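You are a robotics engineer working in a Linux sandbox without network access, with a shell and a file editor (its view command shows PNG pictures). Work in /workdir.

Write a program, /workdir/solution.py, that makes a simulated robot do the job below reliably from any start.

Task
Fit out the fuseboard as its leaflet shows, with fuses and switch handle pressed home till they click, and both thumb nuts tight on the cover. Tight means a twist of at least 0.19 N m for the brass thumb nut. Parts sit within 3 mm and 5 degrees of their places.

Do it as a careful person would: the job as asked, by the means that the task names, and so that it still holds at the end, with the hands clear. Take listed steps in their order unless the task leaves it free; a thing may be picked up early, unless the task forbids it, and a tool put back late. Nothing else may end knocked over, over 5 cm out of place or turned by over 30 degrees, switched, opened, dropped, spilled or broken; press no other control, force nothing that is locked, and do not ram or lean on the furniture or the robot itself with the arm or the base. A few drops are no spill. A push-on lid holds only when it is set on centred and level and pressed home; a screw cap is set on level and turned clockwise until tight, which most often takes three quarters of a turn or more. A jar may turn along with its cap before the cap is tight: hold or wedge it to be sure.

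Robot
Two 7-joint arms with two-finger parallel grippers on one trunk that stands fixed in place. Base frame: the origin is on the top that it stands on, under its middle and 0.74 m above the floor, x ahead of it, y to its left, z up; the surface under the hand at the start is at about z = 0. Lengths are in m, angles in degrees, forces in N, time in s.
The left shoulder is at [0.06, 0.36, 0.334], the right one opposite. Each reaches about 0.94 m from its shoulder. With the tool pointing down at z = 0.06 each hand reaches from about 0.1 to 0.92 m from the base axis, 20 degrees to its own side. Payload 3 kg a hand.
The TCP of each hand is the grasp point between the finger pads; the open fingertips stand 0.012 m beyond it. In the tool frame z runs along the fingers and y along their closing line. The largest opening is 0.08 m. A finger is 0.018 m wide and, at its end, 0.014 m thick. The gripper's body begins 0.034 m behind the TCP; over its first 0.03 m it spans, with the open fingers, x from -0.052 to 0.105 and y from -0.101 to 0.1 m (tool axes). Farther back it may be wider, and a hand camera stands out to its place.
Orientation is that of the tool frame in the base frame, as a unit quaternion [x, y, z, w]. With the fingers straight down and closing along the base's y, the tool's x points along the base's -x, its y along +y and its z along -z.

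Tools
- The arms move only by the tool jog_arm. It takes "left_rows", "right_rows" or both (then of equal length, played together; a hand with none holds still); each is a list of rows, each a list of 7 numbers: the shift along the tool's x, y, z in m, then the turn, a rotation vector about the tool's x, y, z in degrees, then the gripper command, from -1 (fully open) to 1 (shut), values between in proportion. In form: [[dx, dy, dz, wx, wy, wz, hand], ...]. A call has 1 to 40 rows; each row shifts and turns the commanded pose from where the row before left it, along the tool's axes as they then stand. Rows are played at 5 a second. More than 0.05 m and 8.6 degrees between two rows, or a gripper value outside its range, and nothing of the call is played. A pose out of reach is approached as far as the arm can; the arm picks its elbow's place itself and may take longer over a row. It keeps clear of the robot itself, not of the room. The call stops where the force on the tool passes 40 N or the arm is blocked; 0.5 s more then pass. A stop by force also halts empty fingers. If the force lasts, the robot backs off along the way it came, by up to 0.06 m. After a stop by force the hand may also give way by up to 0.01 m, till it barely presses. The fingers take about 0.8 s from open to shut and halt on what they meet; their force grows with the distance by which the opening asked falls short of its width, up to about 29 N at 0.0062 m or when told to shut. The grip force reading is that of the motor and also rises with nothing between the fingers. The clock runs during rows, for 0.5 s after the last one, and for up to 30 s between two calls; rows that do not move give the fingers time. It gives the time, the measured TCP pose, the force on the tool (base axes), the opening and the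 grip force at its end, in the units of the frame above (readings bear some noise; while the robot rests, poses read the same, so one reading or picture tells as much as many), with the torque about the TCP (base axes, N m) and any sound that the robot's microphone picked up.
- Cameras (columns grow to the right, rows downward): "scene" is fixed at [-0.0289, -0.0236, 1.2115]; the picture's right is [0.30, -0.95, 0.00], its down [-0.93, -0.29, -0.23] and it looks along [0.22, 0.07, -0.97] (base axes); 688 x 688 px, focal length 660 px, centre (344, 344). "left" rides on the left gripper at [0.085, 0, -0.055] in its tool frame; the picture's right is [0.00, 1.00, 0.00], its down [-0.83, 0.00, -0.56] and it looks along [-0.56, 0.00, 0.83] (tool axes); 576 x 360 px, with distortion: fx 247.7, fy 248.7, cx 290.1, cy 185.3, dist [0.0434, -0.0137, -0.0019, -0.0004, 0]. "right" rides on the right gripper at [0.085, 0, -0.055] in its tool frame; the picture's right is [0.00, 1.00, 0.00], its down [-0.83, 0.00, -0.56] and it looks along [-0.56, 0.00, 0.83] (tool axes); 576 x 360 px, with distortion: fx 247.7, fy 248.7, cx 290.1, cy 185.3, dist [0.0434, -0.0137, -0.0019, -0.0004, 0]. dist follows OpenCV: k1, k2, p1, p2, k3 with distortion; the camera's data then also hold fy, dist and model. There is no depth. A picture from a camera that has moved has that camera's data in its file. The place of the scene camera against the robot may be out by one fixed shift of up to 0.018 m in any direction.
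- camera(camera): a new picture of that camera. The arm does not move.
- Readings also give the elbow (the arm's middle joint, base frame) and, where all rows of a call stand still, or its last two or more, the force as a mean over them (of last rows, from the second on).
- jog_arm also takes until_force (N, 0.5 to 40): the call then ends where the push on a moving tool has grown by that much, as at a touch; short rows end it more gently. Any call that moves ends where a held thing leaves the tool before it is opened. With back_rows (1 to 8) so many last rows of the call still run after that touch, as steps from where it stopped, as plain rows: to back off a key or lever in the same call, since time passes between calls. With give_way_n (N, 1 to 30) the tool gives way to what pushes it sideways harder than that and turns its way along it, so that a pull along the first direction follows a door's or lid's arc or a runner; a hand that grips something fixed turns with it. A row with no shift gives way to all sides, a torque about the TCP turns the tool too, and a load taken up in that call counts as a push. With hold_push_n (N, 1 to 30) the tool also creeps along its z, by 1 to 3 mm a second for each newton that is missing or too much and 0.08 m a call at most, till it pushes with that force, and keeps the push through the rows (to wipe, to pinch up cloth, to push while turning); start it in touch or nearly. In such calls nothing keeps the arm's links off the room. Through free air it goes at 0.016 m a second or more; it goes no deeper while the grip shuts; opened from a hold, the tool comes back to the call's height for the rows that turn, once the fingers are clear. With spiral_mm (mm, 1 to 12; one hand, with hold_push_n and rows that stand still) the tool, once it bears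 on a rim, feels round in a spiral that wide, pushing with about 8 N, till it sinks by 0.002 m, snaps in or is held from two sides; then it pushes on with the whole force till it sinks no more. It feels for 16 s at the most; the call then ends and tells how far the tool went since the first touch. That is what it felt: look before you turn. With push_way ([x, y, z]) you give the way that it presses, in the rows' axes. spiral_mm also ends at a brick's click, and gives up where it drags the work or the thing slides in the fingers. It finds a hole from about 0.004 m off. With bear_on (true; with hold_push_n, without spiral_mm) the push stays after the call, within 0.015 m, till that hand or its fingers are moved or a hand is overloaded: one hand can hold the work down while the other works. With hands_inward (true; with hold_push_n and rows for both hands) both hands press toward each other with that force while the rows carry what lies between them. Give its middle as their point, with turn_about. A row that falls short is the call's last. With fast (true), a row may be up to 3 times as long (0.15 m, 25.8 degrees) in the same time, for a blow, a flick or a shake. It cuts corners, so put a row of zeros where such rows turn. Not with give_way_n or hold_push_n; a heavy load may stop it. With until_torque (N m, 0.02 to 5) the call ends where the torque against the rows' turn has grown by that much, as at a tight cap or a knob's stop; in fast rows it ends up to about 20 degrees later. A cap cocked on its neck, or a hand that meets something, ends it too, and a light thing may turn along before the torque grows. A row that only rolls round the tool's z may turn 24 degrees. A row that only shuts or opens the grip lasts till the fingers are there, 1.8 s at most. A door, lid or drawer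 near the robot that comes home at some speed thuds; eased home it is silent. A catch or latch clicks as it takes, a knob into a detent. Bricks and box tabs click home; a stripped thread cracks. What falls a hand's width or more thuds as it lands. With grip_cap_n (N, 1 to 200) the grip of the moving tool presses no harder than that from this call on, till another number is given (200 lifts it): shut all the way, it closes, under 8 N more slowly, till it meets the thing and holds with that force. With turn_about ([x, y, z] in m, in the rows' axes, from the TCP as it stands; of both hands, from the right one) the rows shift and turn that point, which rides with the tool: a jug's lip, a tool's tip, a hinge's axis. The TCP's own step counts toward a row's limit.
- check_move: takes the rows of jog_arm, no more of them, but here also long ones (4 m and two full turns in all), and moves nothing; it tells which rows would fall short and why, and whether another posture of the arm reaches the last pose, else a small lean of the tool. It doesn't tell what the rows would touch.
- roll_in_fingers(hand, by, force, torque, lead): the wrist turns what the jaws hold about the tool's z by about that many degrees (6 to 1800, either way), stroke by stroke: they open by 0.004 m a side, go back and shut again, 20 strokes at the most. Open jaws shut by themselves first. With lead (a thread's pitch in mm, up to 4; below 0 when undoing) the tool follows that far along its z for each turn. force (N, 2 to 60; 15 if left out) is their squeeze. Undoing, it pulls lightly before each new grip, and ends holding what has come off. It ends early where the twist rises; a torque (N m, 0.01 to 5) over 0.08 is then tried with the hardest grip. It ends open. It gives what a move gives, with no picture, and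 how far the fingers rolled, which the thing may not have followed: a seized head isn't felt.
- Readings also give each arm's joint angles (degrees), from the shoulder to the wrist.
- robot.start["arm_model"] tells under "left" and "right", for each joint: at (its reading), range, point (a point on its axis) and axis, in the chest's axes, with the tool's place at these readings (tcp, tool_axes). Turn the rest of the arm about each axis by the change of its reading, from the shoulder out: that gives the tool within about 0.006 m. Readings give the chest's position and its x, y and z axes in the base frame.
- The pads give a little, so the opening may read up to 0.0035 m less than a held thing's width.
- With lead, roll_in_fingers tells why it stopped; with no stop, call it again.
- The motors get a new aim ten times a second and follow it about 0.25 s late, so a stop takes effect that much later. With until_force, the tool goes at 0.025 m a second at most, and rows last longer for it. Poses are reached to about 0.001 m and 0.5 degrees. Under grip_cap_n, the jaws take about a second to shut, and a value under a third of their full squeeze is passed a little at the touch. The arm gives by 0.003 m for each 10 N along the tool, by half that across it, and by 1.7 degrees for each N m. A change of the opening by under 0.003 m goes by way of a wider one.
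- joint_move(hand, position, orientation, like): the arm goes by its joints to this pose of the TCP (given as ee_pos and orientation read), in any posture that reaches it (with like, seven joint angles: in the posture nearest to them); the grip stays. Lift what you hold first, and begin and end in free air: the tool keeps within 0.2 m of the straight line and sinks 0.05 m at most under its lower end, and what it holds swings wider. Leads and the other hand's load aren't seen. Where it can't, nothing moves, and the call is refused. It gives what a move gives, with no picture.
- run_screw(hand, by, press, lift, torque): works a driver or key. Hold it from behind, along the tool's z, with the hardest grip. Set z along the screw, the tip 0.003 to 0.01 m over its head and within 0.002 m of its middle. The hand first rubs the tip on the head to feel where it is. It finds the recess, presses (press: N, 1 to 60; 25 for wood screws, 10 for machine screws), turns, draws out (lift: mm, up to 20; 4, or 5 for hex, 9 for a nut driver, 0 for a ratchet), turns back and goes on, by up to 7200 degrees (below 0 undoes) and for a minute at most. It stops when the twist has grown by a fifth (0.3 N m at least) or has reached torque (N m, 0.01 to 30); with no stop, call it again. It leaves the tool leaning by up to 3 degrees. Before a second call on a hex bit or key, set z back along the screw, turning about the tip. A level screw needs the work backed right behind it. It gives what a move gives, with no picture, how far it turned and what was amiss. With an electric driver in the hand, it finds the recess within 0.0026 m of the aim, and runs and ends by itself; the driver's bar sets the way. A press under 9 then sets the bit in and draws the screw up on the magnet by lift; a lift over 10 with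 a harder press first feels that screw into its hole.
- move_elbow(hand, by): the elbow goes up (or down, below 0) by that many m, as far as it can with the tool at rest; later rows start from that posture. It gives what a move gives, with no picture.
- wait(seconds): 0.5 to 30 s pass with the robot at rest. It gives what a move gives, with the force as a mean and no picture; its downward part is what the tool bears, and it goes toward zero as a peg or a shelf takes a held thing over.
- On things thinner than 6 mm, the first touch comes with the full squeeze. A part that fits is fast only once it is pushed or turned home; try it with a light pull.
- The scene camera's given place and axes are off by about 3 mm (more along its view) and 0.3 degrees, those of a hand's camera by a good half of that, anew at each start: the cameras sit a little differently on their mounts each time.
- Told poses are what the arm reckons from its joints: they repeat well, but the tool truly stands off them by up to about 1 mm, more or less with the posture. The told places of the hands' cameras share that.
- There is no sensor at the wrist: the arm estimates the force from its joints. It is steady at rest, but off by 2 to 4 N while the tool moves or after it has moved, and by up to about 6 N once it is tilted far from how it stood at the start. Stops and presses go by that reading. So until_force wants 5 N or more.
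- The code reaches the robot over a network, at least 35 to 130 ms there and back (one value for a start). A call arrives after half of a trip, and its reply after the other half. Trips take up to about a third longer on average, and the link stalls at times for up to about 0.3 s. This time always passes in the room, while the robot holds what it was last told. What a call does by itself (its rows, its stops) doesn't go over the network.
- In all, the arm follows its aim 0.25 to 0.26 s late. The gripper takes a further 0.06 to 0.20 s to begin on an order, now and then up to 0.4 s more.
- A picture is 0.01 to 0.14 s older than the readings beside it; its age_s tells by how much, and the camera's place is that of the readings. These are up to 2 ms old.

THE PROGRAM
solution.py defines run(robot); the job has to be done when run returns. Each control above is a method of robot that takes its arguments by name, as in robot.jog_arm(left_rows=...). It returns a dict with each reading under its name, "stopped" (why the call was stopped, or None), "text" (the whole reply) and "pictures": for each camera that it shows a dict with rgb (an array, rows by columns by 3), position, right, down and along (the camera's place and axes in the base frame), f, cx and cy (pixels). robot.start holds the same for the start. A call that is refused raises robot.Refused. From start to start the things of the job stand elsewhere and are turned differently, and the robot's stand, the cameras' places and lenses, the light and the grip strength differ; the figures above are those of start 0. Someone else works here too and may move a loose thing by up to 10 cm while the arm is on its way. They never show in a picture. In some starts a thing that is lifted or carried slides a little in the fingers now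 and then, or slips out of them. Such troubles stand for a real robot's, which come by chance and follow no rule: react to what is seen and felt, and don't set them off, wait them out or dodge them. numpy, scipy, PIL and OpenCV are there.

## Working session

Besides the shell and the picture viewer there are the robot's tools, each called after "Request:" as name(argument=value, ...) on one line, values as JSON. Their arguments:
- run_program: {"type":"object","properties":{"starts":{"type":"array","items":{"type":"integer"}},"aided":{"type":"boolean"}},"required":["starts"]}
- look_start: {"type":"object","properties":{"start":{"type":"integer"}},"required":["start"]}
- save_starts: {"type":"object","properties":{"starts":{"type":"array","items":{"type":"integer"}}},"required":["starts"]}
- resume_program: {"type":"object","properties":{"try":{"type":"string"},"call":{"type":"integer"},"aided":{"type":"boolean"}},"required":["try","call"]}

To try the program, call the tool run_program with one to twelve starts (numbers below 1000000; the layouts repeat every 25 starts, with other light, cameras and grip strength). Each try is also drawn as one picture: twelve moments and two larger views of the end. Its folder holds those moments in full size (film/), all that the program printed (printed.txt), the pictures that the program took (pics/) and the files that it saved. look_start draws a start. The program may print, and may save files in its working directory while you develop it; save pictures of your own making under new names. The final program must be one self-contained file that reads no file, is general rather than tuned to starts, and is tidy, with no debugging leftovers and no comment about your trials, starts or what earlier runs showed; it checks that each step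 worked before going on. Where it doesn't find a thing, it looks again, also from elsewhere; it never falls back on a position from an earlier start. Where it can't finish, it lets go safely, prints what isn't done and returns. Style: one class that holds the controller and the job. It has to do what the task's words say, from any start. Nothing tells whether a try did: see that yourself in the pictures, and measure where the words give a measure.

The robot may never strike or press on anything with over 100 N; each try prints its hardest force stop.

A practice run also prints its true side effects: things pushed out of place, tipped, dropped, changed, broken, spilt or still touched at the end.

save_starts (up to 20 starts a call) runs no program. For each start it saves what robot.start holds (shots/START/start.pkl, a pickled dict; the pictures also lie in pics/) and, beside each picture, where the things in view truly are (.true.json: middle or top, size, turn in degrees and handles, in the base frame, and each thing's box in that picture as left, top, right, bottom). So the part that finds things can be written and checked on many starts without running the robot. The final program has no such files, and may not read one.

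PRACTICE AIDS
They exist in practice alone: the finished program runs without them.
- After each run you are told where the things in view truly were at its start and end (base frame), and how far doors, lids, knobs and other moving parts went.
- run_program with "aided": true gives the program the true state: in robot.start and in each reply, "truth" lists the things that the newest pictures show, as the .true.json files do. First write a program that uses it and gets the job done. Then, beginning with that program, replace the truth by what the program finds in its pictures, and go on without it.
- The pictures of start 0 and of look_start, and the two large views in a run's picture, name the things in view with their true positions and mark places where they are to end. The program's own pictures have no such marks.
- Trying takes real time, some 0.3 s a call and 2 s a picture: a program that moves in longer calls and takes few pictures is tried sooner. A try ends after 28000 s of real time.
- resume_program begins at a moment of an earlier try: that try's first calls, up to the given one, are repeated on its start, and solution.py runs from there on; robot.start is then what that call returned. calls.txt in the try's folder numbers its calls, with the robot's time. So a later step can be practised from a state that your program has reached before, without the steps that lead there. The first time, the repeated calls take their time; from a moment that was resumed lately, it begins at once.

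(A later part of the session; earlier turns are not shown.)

```bash
cd /workdir; md5sum solution.py; wc -l src/*.py; cat src/a_head.py src/b_shapes.py
```

```text
a15daa2a2c6d4faedf0f4eace1a0ee6b  solution.py
   286 src/a_head.py
   136 src/b_shapes.py
   247 src/c_see.py
   215 src/d_find.py
   947 src/e_class.py
  1831 total
"""Fits out the fuseboard: shields, fuse carriers, switch handle, cover and thumb nuts.

The hand cameras find every thing by fitting its known shape to the edges in their pictures. Grasps and
paths are planned against boxes that stand for the things and the robot. Each part is measured in the
fingers, against the board in the same picture, just before it is seated.
Lengths are in metres, except in the tables of shapes, which are in millimetres.
"""
from itertools import product
from types import SimpleNamespace

import cv2
import numpy as np
from scipy.spatial import ConvexHull
from scipy.spatial.transform import Rotation

MM = 0.001
HANDS = ("left", "right")


# ---------------------------------------------------------------- frames

def frame(rotation=np.eye(3), position=(0, 0, 0)):
    """A 4 x 4 pose, or a stack of them."""
    shape = np.broadcast_shapes(np.shape(rotation)[:-2], np.shape(position)[:-1])
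    pose = np.zeros(shape + (4, 4))
    pose[..., :3, :3], pose[..., :3, 3], pose[..., 3, 3] = rotation, position, 1
    return pose


def shift(x=0.0, y=0.0, z=0.0):
    return frame(position=np.stack(np.broadcast_arrays(x, y, z), -1))


def turn(axis, degrees):
    vector = np.radians(degrees)[..., None] * np.eye(3)["xyz".index(axis)]
    return frame(Rotation.from_rotvec(vector).as_matrix())


def twist(six):
    """The pose for a shift and a rotation vector."""
    return frame(Rotation.from_rotvec(six[3:]).as_matrix(), six[:3])


def inverse(pose):
    back = np.swapaxes(pose[..., :3, :3], -1, -2)
    return frame(back, -(back @ pose[..., :3, 3:])[..., 0])


def apply(pose, points):
    return points @ np.swapaxes(pose[..., :3, :3], -1, -2) + pose[..., None, :3, 3]


def unit(vectors):
    return vectors / np.maximum(np.linalg.norm(vectors, axis=-1, keepdims=True), 1e-12)


def apart(a, b):
    return np.linalg.norm(a[..., :3, 3] - b[..., :3, 3], axis=-1)


def angle(a, b):
    trace = (a[..., :3, :3] * b[..., :3, :3]).sum((-1, -2))
    return np.degrees(np.arccos(np.clip((trace - 1) / 2, -1, 1)))


def lean(pose):
    """How far the pose's z axis is from upright, in degrees."""
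    return np.degrees(np.arccos(np.clip(pose[..., 2, 2], -1, 1)))


def heading(pose):
    return np.degrees(np.arctan2(pose[..., 1, 0], pose[..., 0, 0]))


def pointing_down(position, yaw, pitch=0.0):
    """A tool pose; a positive pitch raises the camera's side of the hand."""
    return frame(position=position) @ turn("z", yaw) @ turn("y", 180.0 + np.asarray(pitch))


def between(a, b, fractions):
    """Poses on the straight way from one pose to another."""
    swing = Rotation.from_matrix(b[:3, :3] @ a[:3, :3].T).as_rotvec() * fractions[:, None]
    return frame(Rotation.from_rotvec(swing).as_matrix() @ a[:3, :3], a[:3, 3] + fractions[:, None] * (b - a)[:3, 3])


def raised(pose, height):
    return shift(z=height) @ pose


def jog_rows(poses, step, command):
    """Rows that lead through the poses in straight lines, and the pose at which they end.

    The robot takes rows to 0.1 mm, so each row makes up for what the rounding of the others has left over.
    """
    rows, reached = [], poses[0]
    for a, b in zip(poses, poses[1:]):
        count = int(max(apart(a, b) / step, angle(a, b) / 8)) + 1
        for pose in between(a, b, np.arange(1, count + 1) / count):
            move = inverse(reached) @ pose
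            offset, swing = move[:3, 3].round(4), Rotation.from_matrix(move[:3, :3]).as_rotvec(degrees=True).round(1)
            rows.append([*offset.tolist(), *swing.tolist(), command])
            reached = reached @ twist(np.append(offset, np.radians(swing)))
    return rows, reached


# ---------------------------------------------------------------- collision boxes

def box(x, y, z, radius=0.0, pose=np.eye(4)):
    """A box over three ranges in mm, grown by a radius: its pose (4 rows) and its sizes (last row)."""
    ranges = np.array([x, y, z], float) * MM
    sizes = np.append(abs(ranges[:, 1] - ranges[:, 0]) / 2, radius * MM)
    return np.vstack([pose @ shift(*ranges.mean(1)), sizes])


def capsule(start, end, radius):
    along = unit(end - start)
    across = unit(np.cross(along, [0.31, 0.59, 0.17]))
    pose = frame(np.column_stack([across, np.cross(along, across), along]), start)
    return box((0, 0), (0, 0), (0, np.linalg.norm(end - start) / MM), radius, pose)


def moved(pose, boxes):
    """The boxes carried by a pose, or by each of a stack of poses."""
    poses = pose[..., None, :, :] @ boxes[..., :4, :]
    return np.concatenate([poses, np.broadcast_to(boxes[..., 4:, :], poses.shape[:-2] + (1, 4))], -2)


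def grown(boxes, by):
    """The boxes with a larger radius, or a smaller one as far as they have any."""
    boxes = boxes.copy()
    boxes[..., 4, 3] = np.maximum(boxes[..., 4, 3] + by, 0)
    return boxes


def box_gaps(a, b):
    """A tight lower bound on the distance within each pair of boxes, from their separating axes."""
    between = inverse(a[:, :4]) @ b[:, :4]
    axes, offset, size_a, size_b = between[:, :3, :3], between[:, :3, 3], a[:, 4, :3], b[:, 4, :3]
    span = abs(axes)
    faces_a = abs(offset) - size_a - np.einsum("nij,nj->ni", span, size_b)
    faces_b = abs(np.einsum("nij,ni->nj", axes, offset)) - size_b - np.einsum("nij,ni->nj", span, size_a)
    one, two = [1, 2, 0], [2, 0, 1]
    edges = (abs(offset[:, two, None] * axes[:, one] - offset[:, one, None] * axes[:, two])
             - size_a[:, one, None] * span[:, two] - size_a[:, two, None] * span[:, one]
             - size_b[:, None, one] * span[:, :, two] - size_b[:, None, two] * span[:, :, one])
    sine = np.sqrt(np.maximum(1 - axes ** 2, 1e-9))
    gaps = np.where(sine > 0.05, edges / sine, -1).max((1, 2))
    for faces in (faces_a, faces_b):
        gaps = np.maximum(gaps, np.linalg.norm(np.maximum(faces, 0), axis=1) + np.minimum(faces.max(1), 0))
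    return gaps - a[:, 4, 3] - b[:, 4, 3]


def clearance(movers, obstacles, enough=0.03):
    """For each set of boxes in a stack, its least distance from the obstacles, capped at enough."""
    flat = movers.reshape(-1, 5, 4)
    outside = abs(apply(inverse(obstacles[:, :4]), flat[:, :3, 3])) - obstacles[:, None, 4, :3]
    rough = np.linalg.norm(np.maximum(outside, 0), axis=2) - obstacles[:, 4, 3:]
    fixed, moving = np.nonzero(rough < np.linalg.norm(flat[:, 4, :3], axis=1) + flat[:, 4, 3] + enough)
    least = np.full(len(flat), float(enough))
    np.minimum.at(least, moving, box_gaps(flat[moving], obstacles[fixed]))
    return least.reshape(movers.shape[:-2]).min(-1)


CAMERA_MOUNT = shift(0.085, 0, -0.055) @ turn("y", -34.17) @ turn("z", 90.0)
NOTHING = np.zeros((0, 5, 4))
TABLE = np.array([box((-2000, 2000), (-2000, 2000), (-500, 0))])
MAST = np.array([box((0, 0), (0, 0), (-50, 40), 53), box((-120, 78), (-29, 29), (84, 108)),
                 capsule(np.array([0, 0, 0.1]), np.array([-0.21, 0, 1.0]), 20)])


def aim_camera(point, distance, yaw, pitch):
    """The tool pose whose camera looks at a point; at a pitch of 34 degrees it looks straight down."""
    pose = pointing_down((0, 0, 0), yaw, pitch)
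    return shift(*(point - (pose @ CAMERA_MOUNT @ shift(z=distance))[:3, 3])) @ pose


def hand_boxes(opening):
    """The hand in the tool frame; the first two boxes are the fingertips."""
    inner = opening / MM / 2
    tips = [box((-9, 9), (side * inner, side * (inner + 14)), (-6, 12)) for side in (1, -1)]
    fingers = [box((-10.5, 10.5), (side * inner, side * (inner + 27)), (-34, -6)) for side in (1, -1)]
    return np.array(tips + fingers + [
        box((-17, 17), (-96, 96), (-60, -39), 5), box((-22, 22), (-93, 93), (-100, -55), 9),
        box((-52, -27), (-16, 16), (-90, -44)), box((20, 90), (-8, 8), (-105, -62)),
        box((-14, 14), (-13, 13), (-26, 0), pose=CAMERA_MOUNT),
        box((0, 0), (0, 0), (-250, -140), 48), box((-45, 30), (-62, 62), (-130, -125), 20)])


# ---------------------------------------------------------------- arm kinematics

REST_POSTURE = np.radians([0, -25, 0, 140, 0, 65, -45])
# The robot refuses to come nearer than this to an arm's base, and about half as near to the other arm.
KEEP_OFF = 0.03


def arm_chain(model, chest):
    """The joints of an arm, and capsules for its links with the joint that carries each."""
    point, axis = np.array(model["point"]) + chest, unit(np.array(model["axis"]))
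    skew = np.cross(np.eye(3), axis[:, None])
    forearm = axis[4] * np.sign(axis[4] @ (point[4] - point[3]))
    foot = point[0] * [1, 1, 0]
    links = [(0, capsule(foot, point[0], 60)),
             (0, capsule(point[1] - 0.07 * axis[1], point[1] + 0.07 * axis[1], 62)),
             (1, capsule(point[1], point[2], 62)),
             (2, capsule(point[3] - 0.06 * axis[3], point[3] + 0.06 * axis[3], 62)),
             (4, capsule(point[4] - 0.36 * forearm, point[4] - 0.2 * forearm, 60)),
             (4, capsule(point[4] - 0.2 * forearm + 0.04 * axis[5], point[4] + 0.075 * axis[5], 48)),
             (4, capsule(point[4] - 0.005 * axis[5], point[4] + 0.075 * axis[5], 52))]
    base = [box((0, 0), (0, 0), (-50, 100), 72, shift(*foot)),
            box((-140, -20), (-80, 80), (0, 20), 14, shift(*foot)), box((-70, 0), (0, 0), (0, 45), 70, shift(*foot))]
    return SimpleNamespace(
        point=point, axis=axis, skew=skew, at=np.radians(model["at"]), limits=np.radians(model["range"]),
        tool=frame(Rotation.from_matrix(np.transpose(model["tool_axes"])).as_matrix(), model["tcp"] + chest),
        carriers=[joint for joint, _ in links], links=np.array([link for _, link in links]), base=np.array(base))


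def joint_motions(arm, postures):
    """How each link has moved from where the arm's model has it."""
    change = (postures - arm.at)[..., None, None]
    rotation = np.eye(3) + np.sin(change) * arm.skew + (1 - np.cos(change)) * (arm.skew @ arm.skew)
    motions = frame(rotation, arm.point - (rotation @ arm.point[..., None])[..., 0])
    for joint in range(1, 7):
        motions[:, joint] = motions[:, joint - 1] @ motions[:, joint]
    return motions


def tool_poses(arm, postures):
    return joint_motions(arm, postures)[:, 6] @ arm.tool


def link_boxes(arm, postures):
    return moved(joint_motions(arm, postures)[:, arm.carriers], arm.links[:, None])[:, :, 0]


def solve_postures(arm, targets, seeds, rounds=30):
    """Damped least squares from each seed to its target; gives the postures and which of them got there."""
    postures = seeds.copy()
    for _ in range(rounds):
        motions = joint_motions(arm, postures)
        tools = motions[:, 6] @ arm.tool
        points = apply(motions, arm.point[:, None])[:, :, 0]
        axes = (motions[..., :3, :3] @ arm.axis[..., None])[..., 0]
        swing = targets[..., :3, :3] @ tools[:, :3, :3].transpose(0, 2, 1)
        sine = (swing - swing.transpose(0, 2, 1))[:, [2, 0, 1], [1, 2, 0]]
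        error = np.hstack([targets[..., :3, 3] - tools[:, :3, 3],
                           0.3 * unit(sine) * np.radians(angle(targets, tools))[:, None]])
        size = np.linalg.norm(error, axis=1)
        rates = np.concatenate([np.cross(axes, tools[:, None, :3, 3] - points), 0.3 * axes], 2)
        room = np.minimum(postures - arm.limits[:, 0], arm.limits[:, 1] - postures)
        weighted = rates * np.clip(room / 0.3, 0.02, 1)[..., None]
        damping = (2e-6 + 0.05 * size ** 2)[:, None, None] * np.eye(6)
        step = (weighted @ np.linalg.solve(rates.transpose(0, 2, 1) @ weighted + damping, error[..., None]))[..., 0]
        step /= np.maximum(1, abs(step).max(1, keepdims=True) / 0.5)
        postures = np.clip(postures + step, arm.limits[:, 0] + 0.035, arm.limits[:, 1] - 0.035)
    return postures, size < 0.0005


def seed_postures(arm, target):
    """Postures that face the target, with the elbow and the wrist swung various ways."""
    offset = target[:3, 3] - arm.point[0]
    facing = np.arctan2(offset[1], offset[0]) * arm.axis[0, 2]
    seeds = np.radians([[-swing, 5, swing, 150, roll, 30, -45] for swing in (0, -40, 40, -80, 80)
                        for roll in ((0, -130, 130) if abs(swing) < 50 else (0,))])
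    seeds[:, 0] += facing
    spins = np.radians(np.arange(-195, 110, 30))
    spun = np.repeat(seeds[:, None], len(spins), 1)
    spun[..., 6] = spins
    misfit = angle(tool_poses(arm, spun.reshape(-1, 7)), target).reshape(len(seeds), -1)
    return spun[np.arange(len(seeds)), misfit.argmin(1)]


def awkwardness(arm, postures):
    """Grows away from the rest posture, near a joint's end and near a straight wrist."""
    room = np.minimum(postures - arm.limits[:, 0], arm.limits[:, 1] - postures)
    return ((postures - REST_POSTURE) ** 2 @ [0.02, 0.1, 0.3, 0.02, 0.25, 0.05, 0.05]
            + (np.maximum(1 - room / 0.2, 0) ** 2).sum(-1) * 2 + 3 * np.exp(-(postures[..., 5] / 0.25) ** 2))


def own_clearance(arm, postures, hand):
    """How far the hand and the wrist stay from the rest of their own arm, and from the room kept round its base."""
    links = link_boxes(arm, postures)
    outer = np.concatenate([moved(tool_poses(arm, postures), hand), links[:, 5:]], 1)
    pairs = np.array(list(product(range(4, outer.shape[1]), (1, 2))) + [(5, 4), (5, 5), (8, 4), (8, 5)])
    gaps = box_gaps(outer[:, pairs[:, 0]].reshape(-1, 5, 4), links[:, pairs[:, 1]].reshape(-1, 5, 4))
    fixed = np.concatenate([grown(arm.base, KEEP_OFF), grown(arm.links[:1], KEEP_OFF / 2)])
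    return np.minimum(gaps.reshape(len(postures), -1).min(1) + 5 * MM, clearance(outer, fixed))


# ---------------------------------------------------------------- shapes

def rim(half_x, half_y, corner, z, at=(0, 0)):
    """A level rectangle with rounded corners, or a circle, as a ring of points."""
    steps = 1 if corner == 0 else 3 if corner < 3 else 7
    arcs = np.radians(np.arange(4)[:, None] * 90 + np.linspace(0, 90, steps))
    centres = np.array([[1, 1], [-1, 1], [-1, -1], [1, -1]]) * [half_x - corner, half_y - corner] + at
    points = (centres[:, None] + corner * np.stack([np.cos(arcs), np.sin(arcs)], -1)).reshape(-1, 2)
    return np.column_stack([points, np.full(len(points), z)]) * MM


def solid(half_x, half_y, z, at=(0, 0), corner=0.0, bevel=(0.0, 0.0), painted=True, pose=np.eye(4)):
    """An upright block or cylinder, bevelled below and above; painted if it has the thing's own colour."""
    rings = [rim(half_x - inset * size, half_y - inset * size, max(corner - inset * size, 0.1 * (corner > 0)),
                 end + inward * rise * size, at)
             for end, inward, size in zip(z, (1, -1), bevel) for inset, rise in ((0, 1), (0.29, 0.29), (1, 0))]
    bounds = box((at[0] - half_x, at[0] + half_x), (at[1] - half_y, at[1] + half_y), z, pose=pose)
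    return SimpleNamespace(points=apply(pose, np.unique(np.vstack(rings).round(8), axis=0)), box=bounds,
                           painted=painted)


def grips_on(block, turns, boxes, spare):
    """The ways to pinch a block: a frame whose y is the closing line, half sizes in mm, and what juts out there."""
    for turned in turns:
        pose, half = block[:4] @ turned, block[4, abs(turned[:3, :3]).argmax(0)]
        local = moved(inverse(pose), boxes)
        reach = abs(local[:, 1, 3]) + (abs(local[:, 1, :3]) * local[:, 4, :3]).sum(1)
        jutting = (reach > half[1] + 0.2 * MM) & (abs(boxes - block).max((1, 2)) > 0)
        yield SimpleNamespace(pose=pose, half=half / MM, jutting=jutting, spare=spare)


def make_shape(solids, marks=(), step=2.5, rests=(np.eye(4),), tilts=(), spin=180, spare_grips=()):
    """Points along the edges of the solids and round the marks (holes, labels) on their level faces.

    rests are the ways it can lie on a table; let go of at one of the tilts, it tips over onto one of those.
    spin is the turn that brings it onto itself when upright.
    It is held by the sides of its first solid; spare_grips are blocks and turns that serve only to shift it.
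    """
    edges = []
    for owner, part in enumerate(solids):
        hull = ConvexHull(part.points)
        for face, corner in product(range(len(hull.simplices)), range(3)):
            other = hull.neighbors[face, corner]
            normals = hull.equations[[face, other], :3]
            if other > face and normals[0] @ normals[1] < 0.9995:
                ends = part.points[np.delete(hull.simplices[face], corner)]
                edges.append((ends, normals, normals.sum(0), owner, part.painted, False))
    for ring, facing in marks:
        for ends in zip(ring, np.roll(ring, 1, 0)):
            edges.append((np.array(ends), [[0, 0, facing]] * 2, ring.mean(0) - np.mean(ends, 0), -1, True, True))
    samples = []
    for (start, end), *rest in edges:
        length = np.linalg.norm(end - start) / MM
        count = max(1, round(length / step)) * (length > 0.8)
        samples += [(start + (end - start) * (k + 0.5) / count, unit(end - start), length / count * MM, *rest)
                    for k in range(count)]
    points, tangents, lengths, normals, outward, owners, painted, marked = map(np.array, zip(*samples))
    corners, boxes = np.vstack([part.points for part in solids]), np.array([part.box for part in solids])
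    grips = list(grips_on(boxes[0], SIDES if spin else turn("z", np.arange(0.0, 360, 15)), boxes, False))
    grips += [grip for block, turns in spare_grips for grip in grips_on(block, turns, boxes, True)]
    rests, tilts = ([shift(z=-apply(way, corners)[:, 2].min()) @ way for way in ways] for ways in (rests, tilts))
    return SimpleNamespace(
        points=points, tangents=tangents, lengths=lengths, normals=normals, outward=outward, owners=owners,
        painted=painted, marked=marked, sharp=marked | ((normals[:, 0] * normals[:, 1]).sum(1) < 0.6),
        boxes=boxes, coloured=np.array([part.painted for part in solids]), corners=corners, spin=spin, grips=grips,
        centre=(corners.min(0) + corners.max(0)) / 2, size=np.ptp(corners, axis=0), rests=rests, tilts=tilts)


WAYS = np.arange(6) * 32.0 - 110
DOTS = np.array([(x - 9.5, -48.1, 59.55) for x in WAYS])
STUDS = (-140.0, 80.0)
ON_SIDE, ON_END, UPSIDE_DOWN = turn("y", 90.0), turn("x", 90.0), turn("y", 180.0)
SIDES, TOP_AND_FOOT = turn("z", np.arange(0.0, 360, 90)), turn("x", np.array([90.0, -90.0]))
SHAPES = {
    "shield": make_shape(
        [solid(13.55, 26.1, (0, 16), corner=2.1)],
        [(rim(7.1, 4.8, 0, z, (0, y)), facing) for y in (-14, 14) for z, facing in ((16, 1), (0, -1))],
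        rests=[np.eye(4), ON_SIDE, ON_END], spare_grips=[(box((-13.5, 13.5), (-26, 26), (0, 16)), TOP_AND_FOOT)]),
    "carrier": make_shape(
        [solid(8.9, 20.35, (20, 38.8), corner=1.8, bevel=(0, 1.3)),
         solid(11.55, 22, (11, 20), corner=1.8, bevel=(1.7, 1.7))]
        + [solid(3.5, 1.2, (0, 11), (0, y), painted=False) for y in (-14, 14)],
        rests=[np.eye(4), turn("y", 97.0), turn("x", 95.0), UPSIDE_DOWN],
        spare_grips=[(box((-11.55, 11.55), (-22, 22), (11, 20)), SIDES),
                     (box((-8.9, 8.9), (-20, 20), (11, 38.8)), TOP_AND_FOOT)]),
    "handle": make_shape(
        [solid(14.2, 8, (0, 23.1), corner=1.0, bevel=(0, 2.0))], [(rim(5.3, 4.15, 0, 0), -1)],
        rests=[np.eye(4), ON_SIDE, ON_END, UPSIDE_DOWN],
        spare_grips=[(box((-14, 14), (-8, 8), (0, 23.1)), TOP_AND_FOOT)]),
    "nut": make_shape(
        [solid(12.4, 12.4, (4, 14), corner=12.4), solid(7, 7, (0, 4), corner=7)],
        [(rim(3.3, 3.3, 3.3, z), facing) for z, facing in ((14, 1), (0, -1))],
        rests=[np.eye(4), ON_SIDE, UPSIDE_DOWN], tilts=[turn("y", 40.0), turn("y", 105.0)], spin=0,
        spare_grips=[(box((-12.4, 12.4), (-12.4, 12.4), (4, 14)), turn("z", np.arange(7.5, 360, 15)))]),
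    "cover": make_shape(
        [solid(29, 5.8, (50, 65), corner=1.5), solid(122.2, 30.5, (0, 50), painted=False)], step=5),
    "board": make_shape(
        [solid(180, 75, (0, 23), bevel=(0, 3)), solid(165, 52.6, (23, 58.5), (0, -2.4), bevel=(0, 4.5)),
         solid(21.3, 25.5, (58.5, 71), (130.2, 0.7)), solid(4, 3, (71, 80.8), (130, 0))]
        + [solid(r, r, z, (x, 0), corner=r) for x in STUDS for r, z in ((5.7, (58.5, 106.4)), (3, (106.4, 119)))]
        + [solid(6.43, 4.18, (58.5, 70.8), (x, y)) for x in WAYS for y in (-14, 14)],
        [(rim(96.15, 10.1, 0, 59.55, (-30, -43.5)), 1), (rim(23.2, 5.75, 0, 59.55, (130.1, -42)), 1)]
        + [(rim(4.4, 4.4, 4.4, z, (x, y)), 1) for x, y, z in DOTS], step=4),
    "rest": make_shape([solid(125, 30, (0, 8))] + [solid(125, half, (8, 19), (0, y))
                                                   for half, y in ((6.2, -23.8), (10.4, 0), (6.2, 23.8))], step=6),
    "leaflet": make_shape([solid(210, 2, (0, 297), (0, 2), pose=shift(y=-0.0965) @ turn("x", -27.0)),
                           solid(210, 2, (0, 271), (0, -2), pose=shift(y=0.0965) @ turn("x", 12.5)),
                           solid(209, 66, (0, 70), (0, 12)), solid(209, 38, (70, 150), (0, 22))], step=10)}

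# Large things seen from above, as patches: paint, height, x range, y range, weight.
PATCHES = {
    "board": [("brown", 58, (-160, 160), (-30, 48), 1), ("white", 59, (-124, 64), (-51, -36), 1),
              ("white", 59, (110, 150), (-46, -38), 0.3), ("white", 59, (-160, 160), (-28, 48), -0.7),
              ("brown", 23, (-180, 180), (-75, 75), 2), ("brown", 23, (-215, 215), (-110, 110), -2)],
    "cover": [("smoky", 50, (-120, 120), (-28, 28), 3), ("smoky", 50, (-145, 145), (-55, 55), -3),
              ("brown", 65, (-28, 28), (-5, 5), 0.8), ("brown", 65, (-120, 120), (-28, 28), -0.8)],
    "rest": [("wood", 19, (-122, 122), (-29, 29), 1.5), ("wood", 19, (-122, 122), (-7, 7), 0.8),
             ("wood", 19, (-122, 122), (-17, -11), -0.4), ("wood", 19, (-122, 122), (11, 17), -0.4),
             ("table", 0, (-160, 160), (-70, 70), 2), ("table", 0, (-125, 125), (-30, 30), -1)],
    "leaflet": [("paper", 10, (-205, 205), (-96, -86), 0.7), ("paper", 75, (-205, 205), (-65, -50), 0.7),
                ("brown", 135, (-110, 205), (-36, -20), 1), ("table", 0, (-205, 205), (-125, -101), 1)]
    + [("table", 0, xs, (-100, -60), 0.4) for xs in ((-250, -215), (215, 250))]}

# Hue and its half width in degrees, saturation and brightness, all with the table as neutral grey of 1.
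PAINTS = {
    "red": (1, 9, (0.42, 2), (0.4, 9)), "orange": (18, 8, (0.52, 2), (0.55, 9)),
    "yellow": (44, 9, (0.48, 2), (0.55, 9)), "brass": (42, 16, (0.3, 2), (0.3, 9)),
    "green": (137, 35, (0.22, 2), (0.25, 9)), "blue": (220, 30, (0.28, 2), (0.3, 9)),
    "white": (0, 360, (-1, 0.22), (1.25, 9)), "brown": (12, 18, (0.12, 0.62), (0.1, 0.8)),
    "smoky": (36, 16, (0.12, 0.38), (0.5, 1.25)), "wood": (30, 7, (0.32, 0.6), (0.9, 9)),
    "paper": (25, 35, (0.055, 0.25), (0.7, 9)), "table": (0, 360, (-1, 0.07), (0.5, 9))}
LEVELS = {"board": (23, 58.5, 71), "rest": (8, 19), "cover": (50,)}
FAINT_MATCH, GOOD_MATCH, SURE_MATCH = 0.24, 0.42, 0.58
LEAST_SWEEP = {"board": 1.2, "cover": 1.1, "rest": 1.9, "leaflet": 2.4}
```

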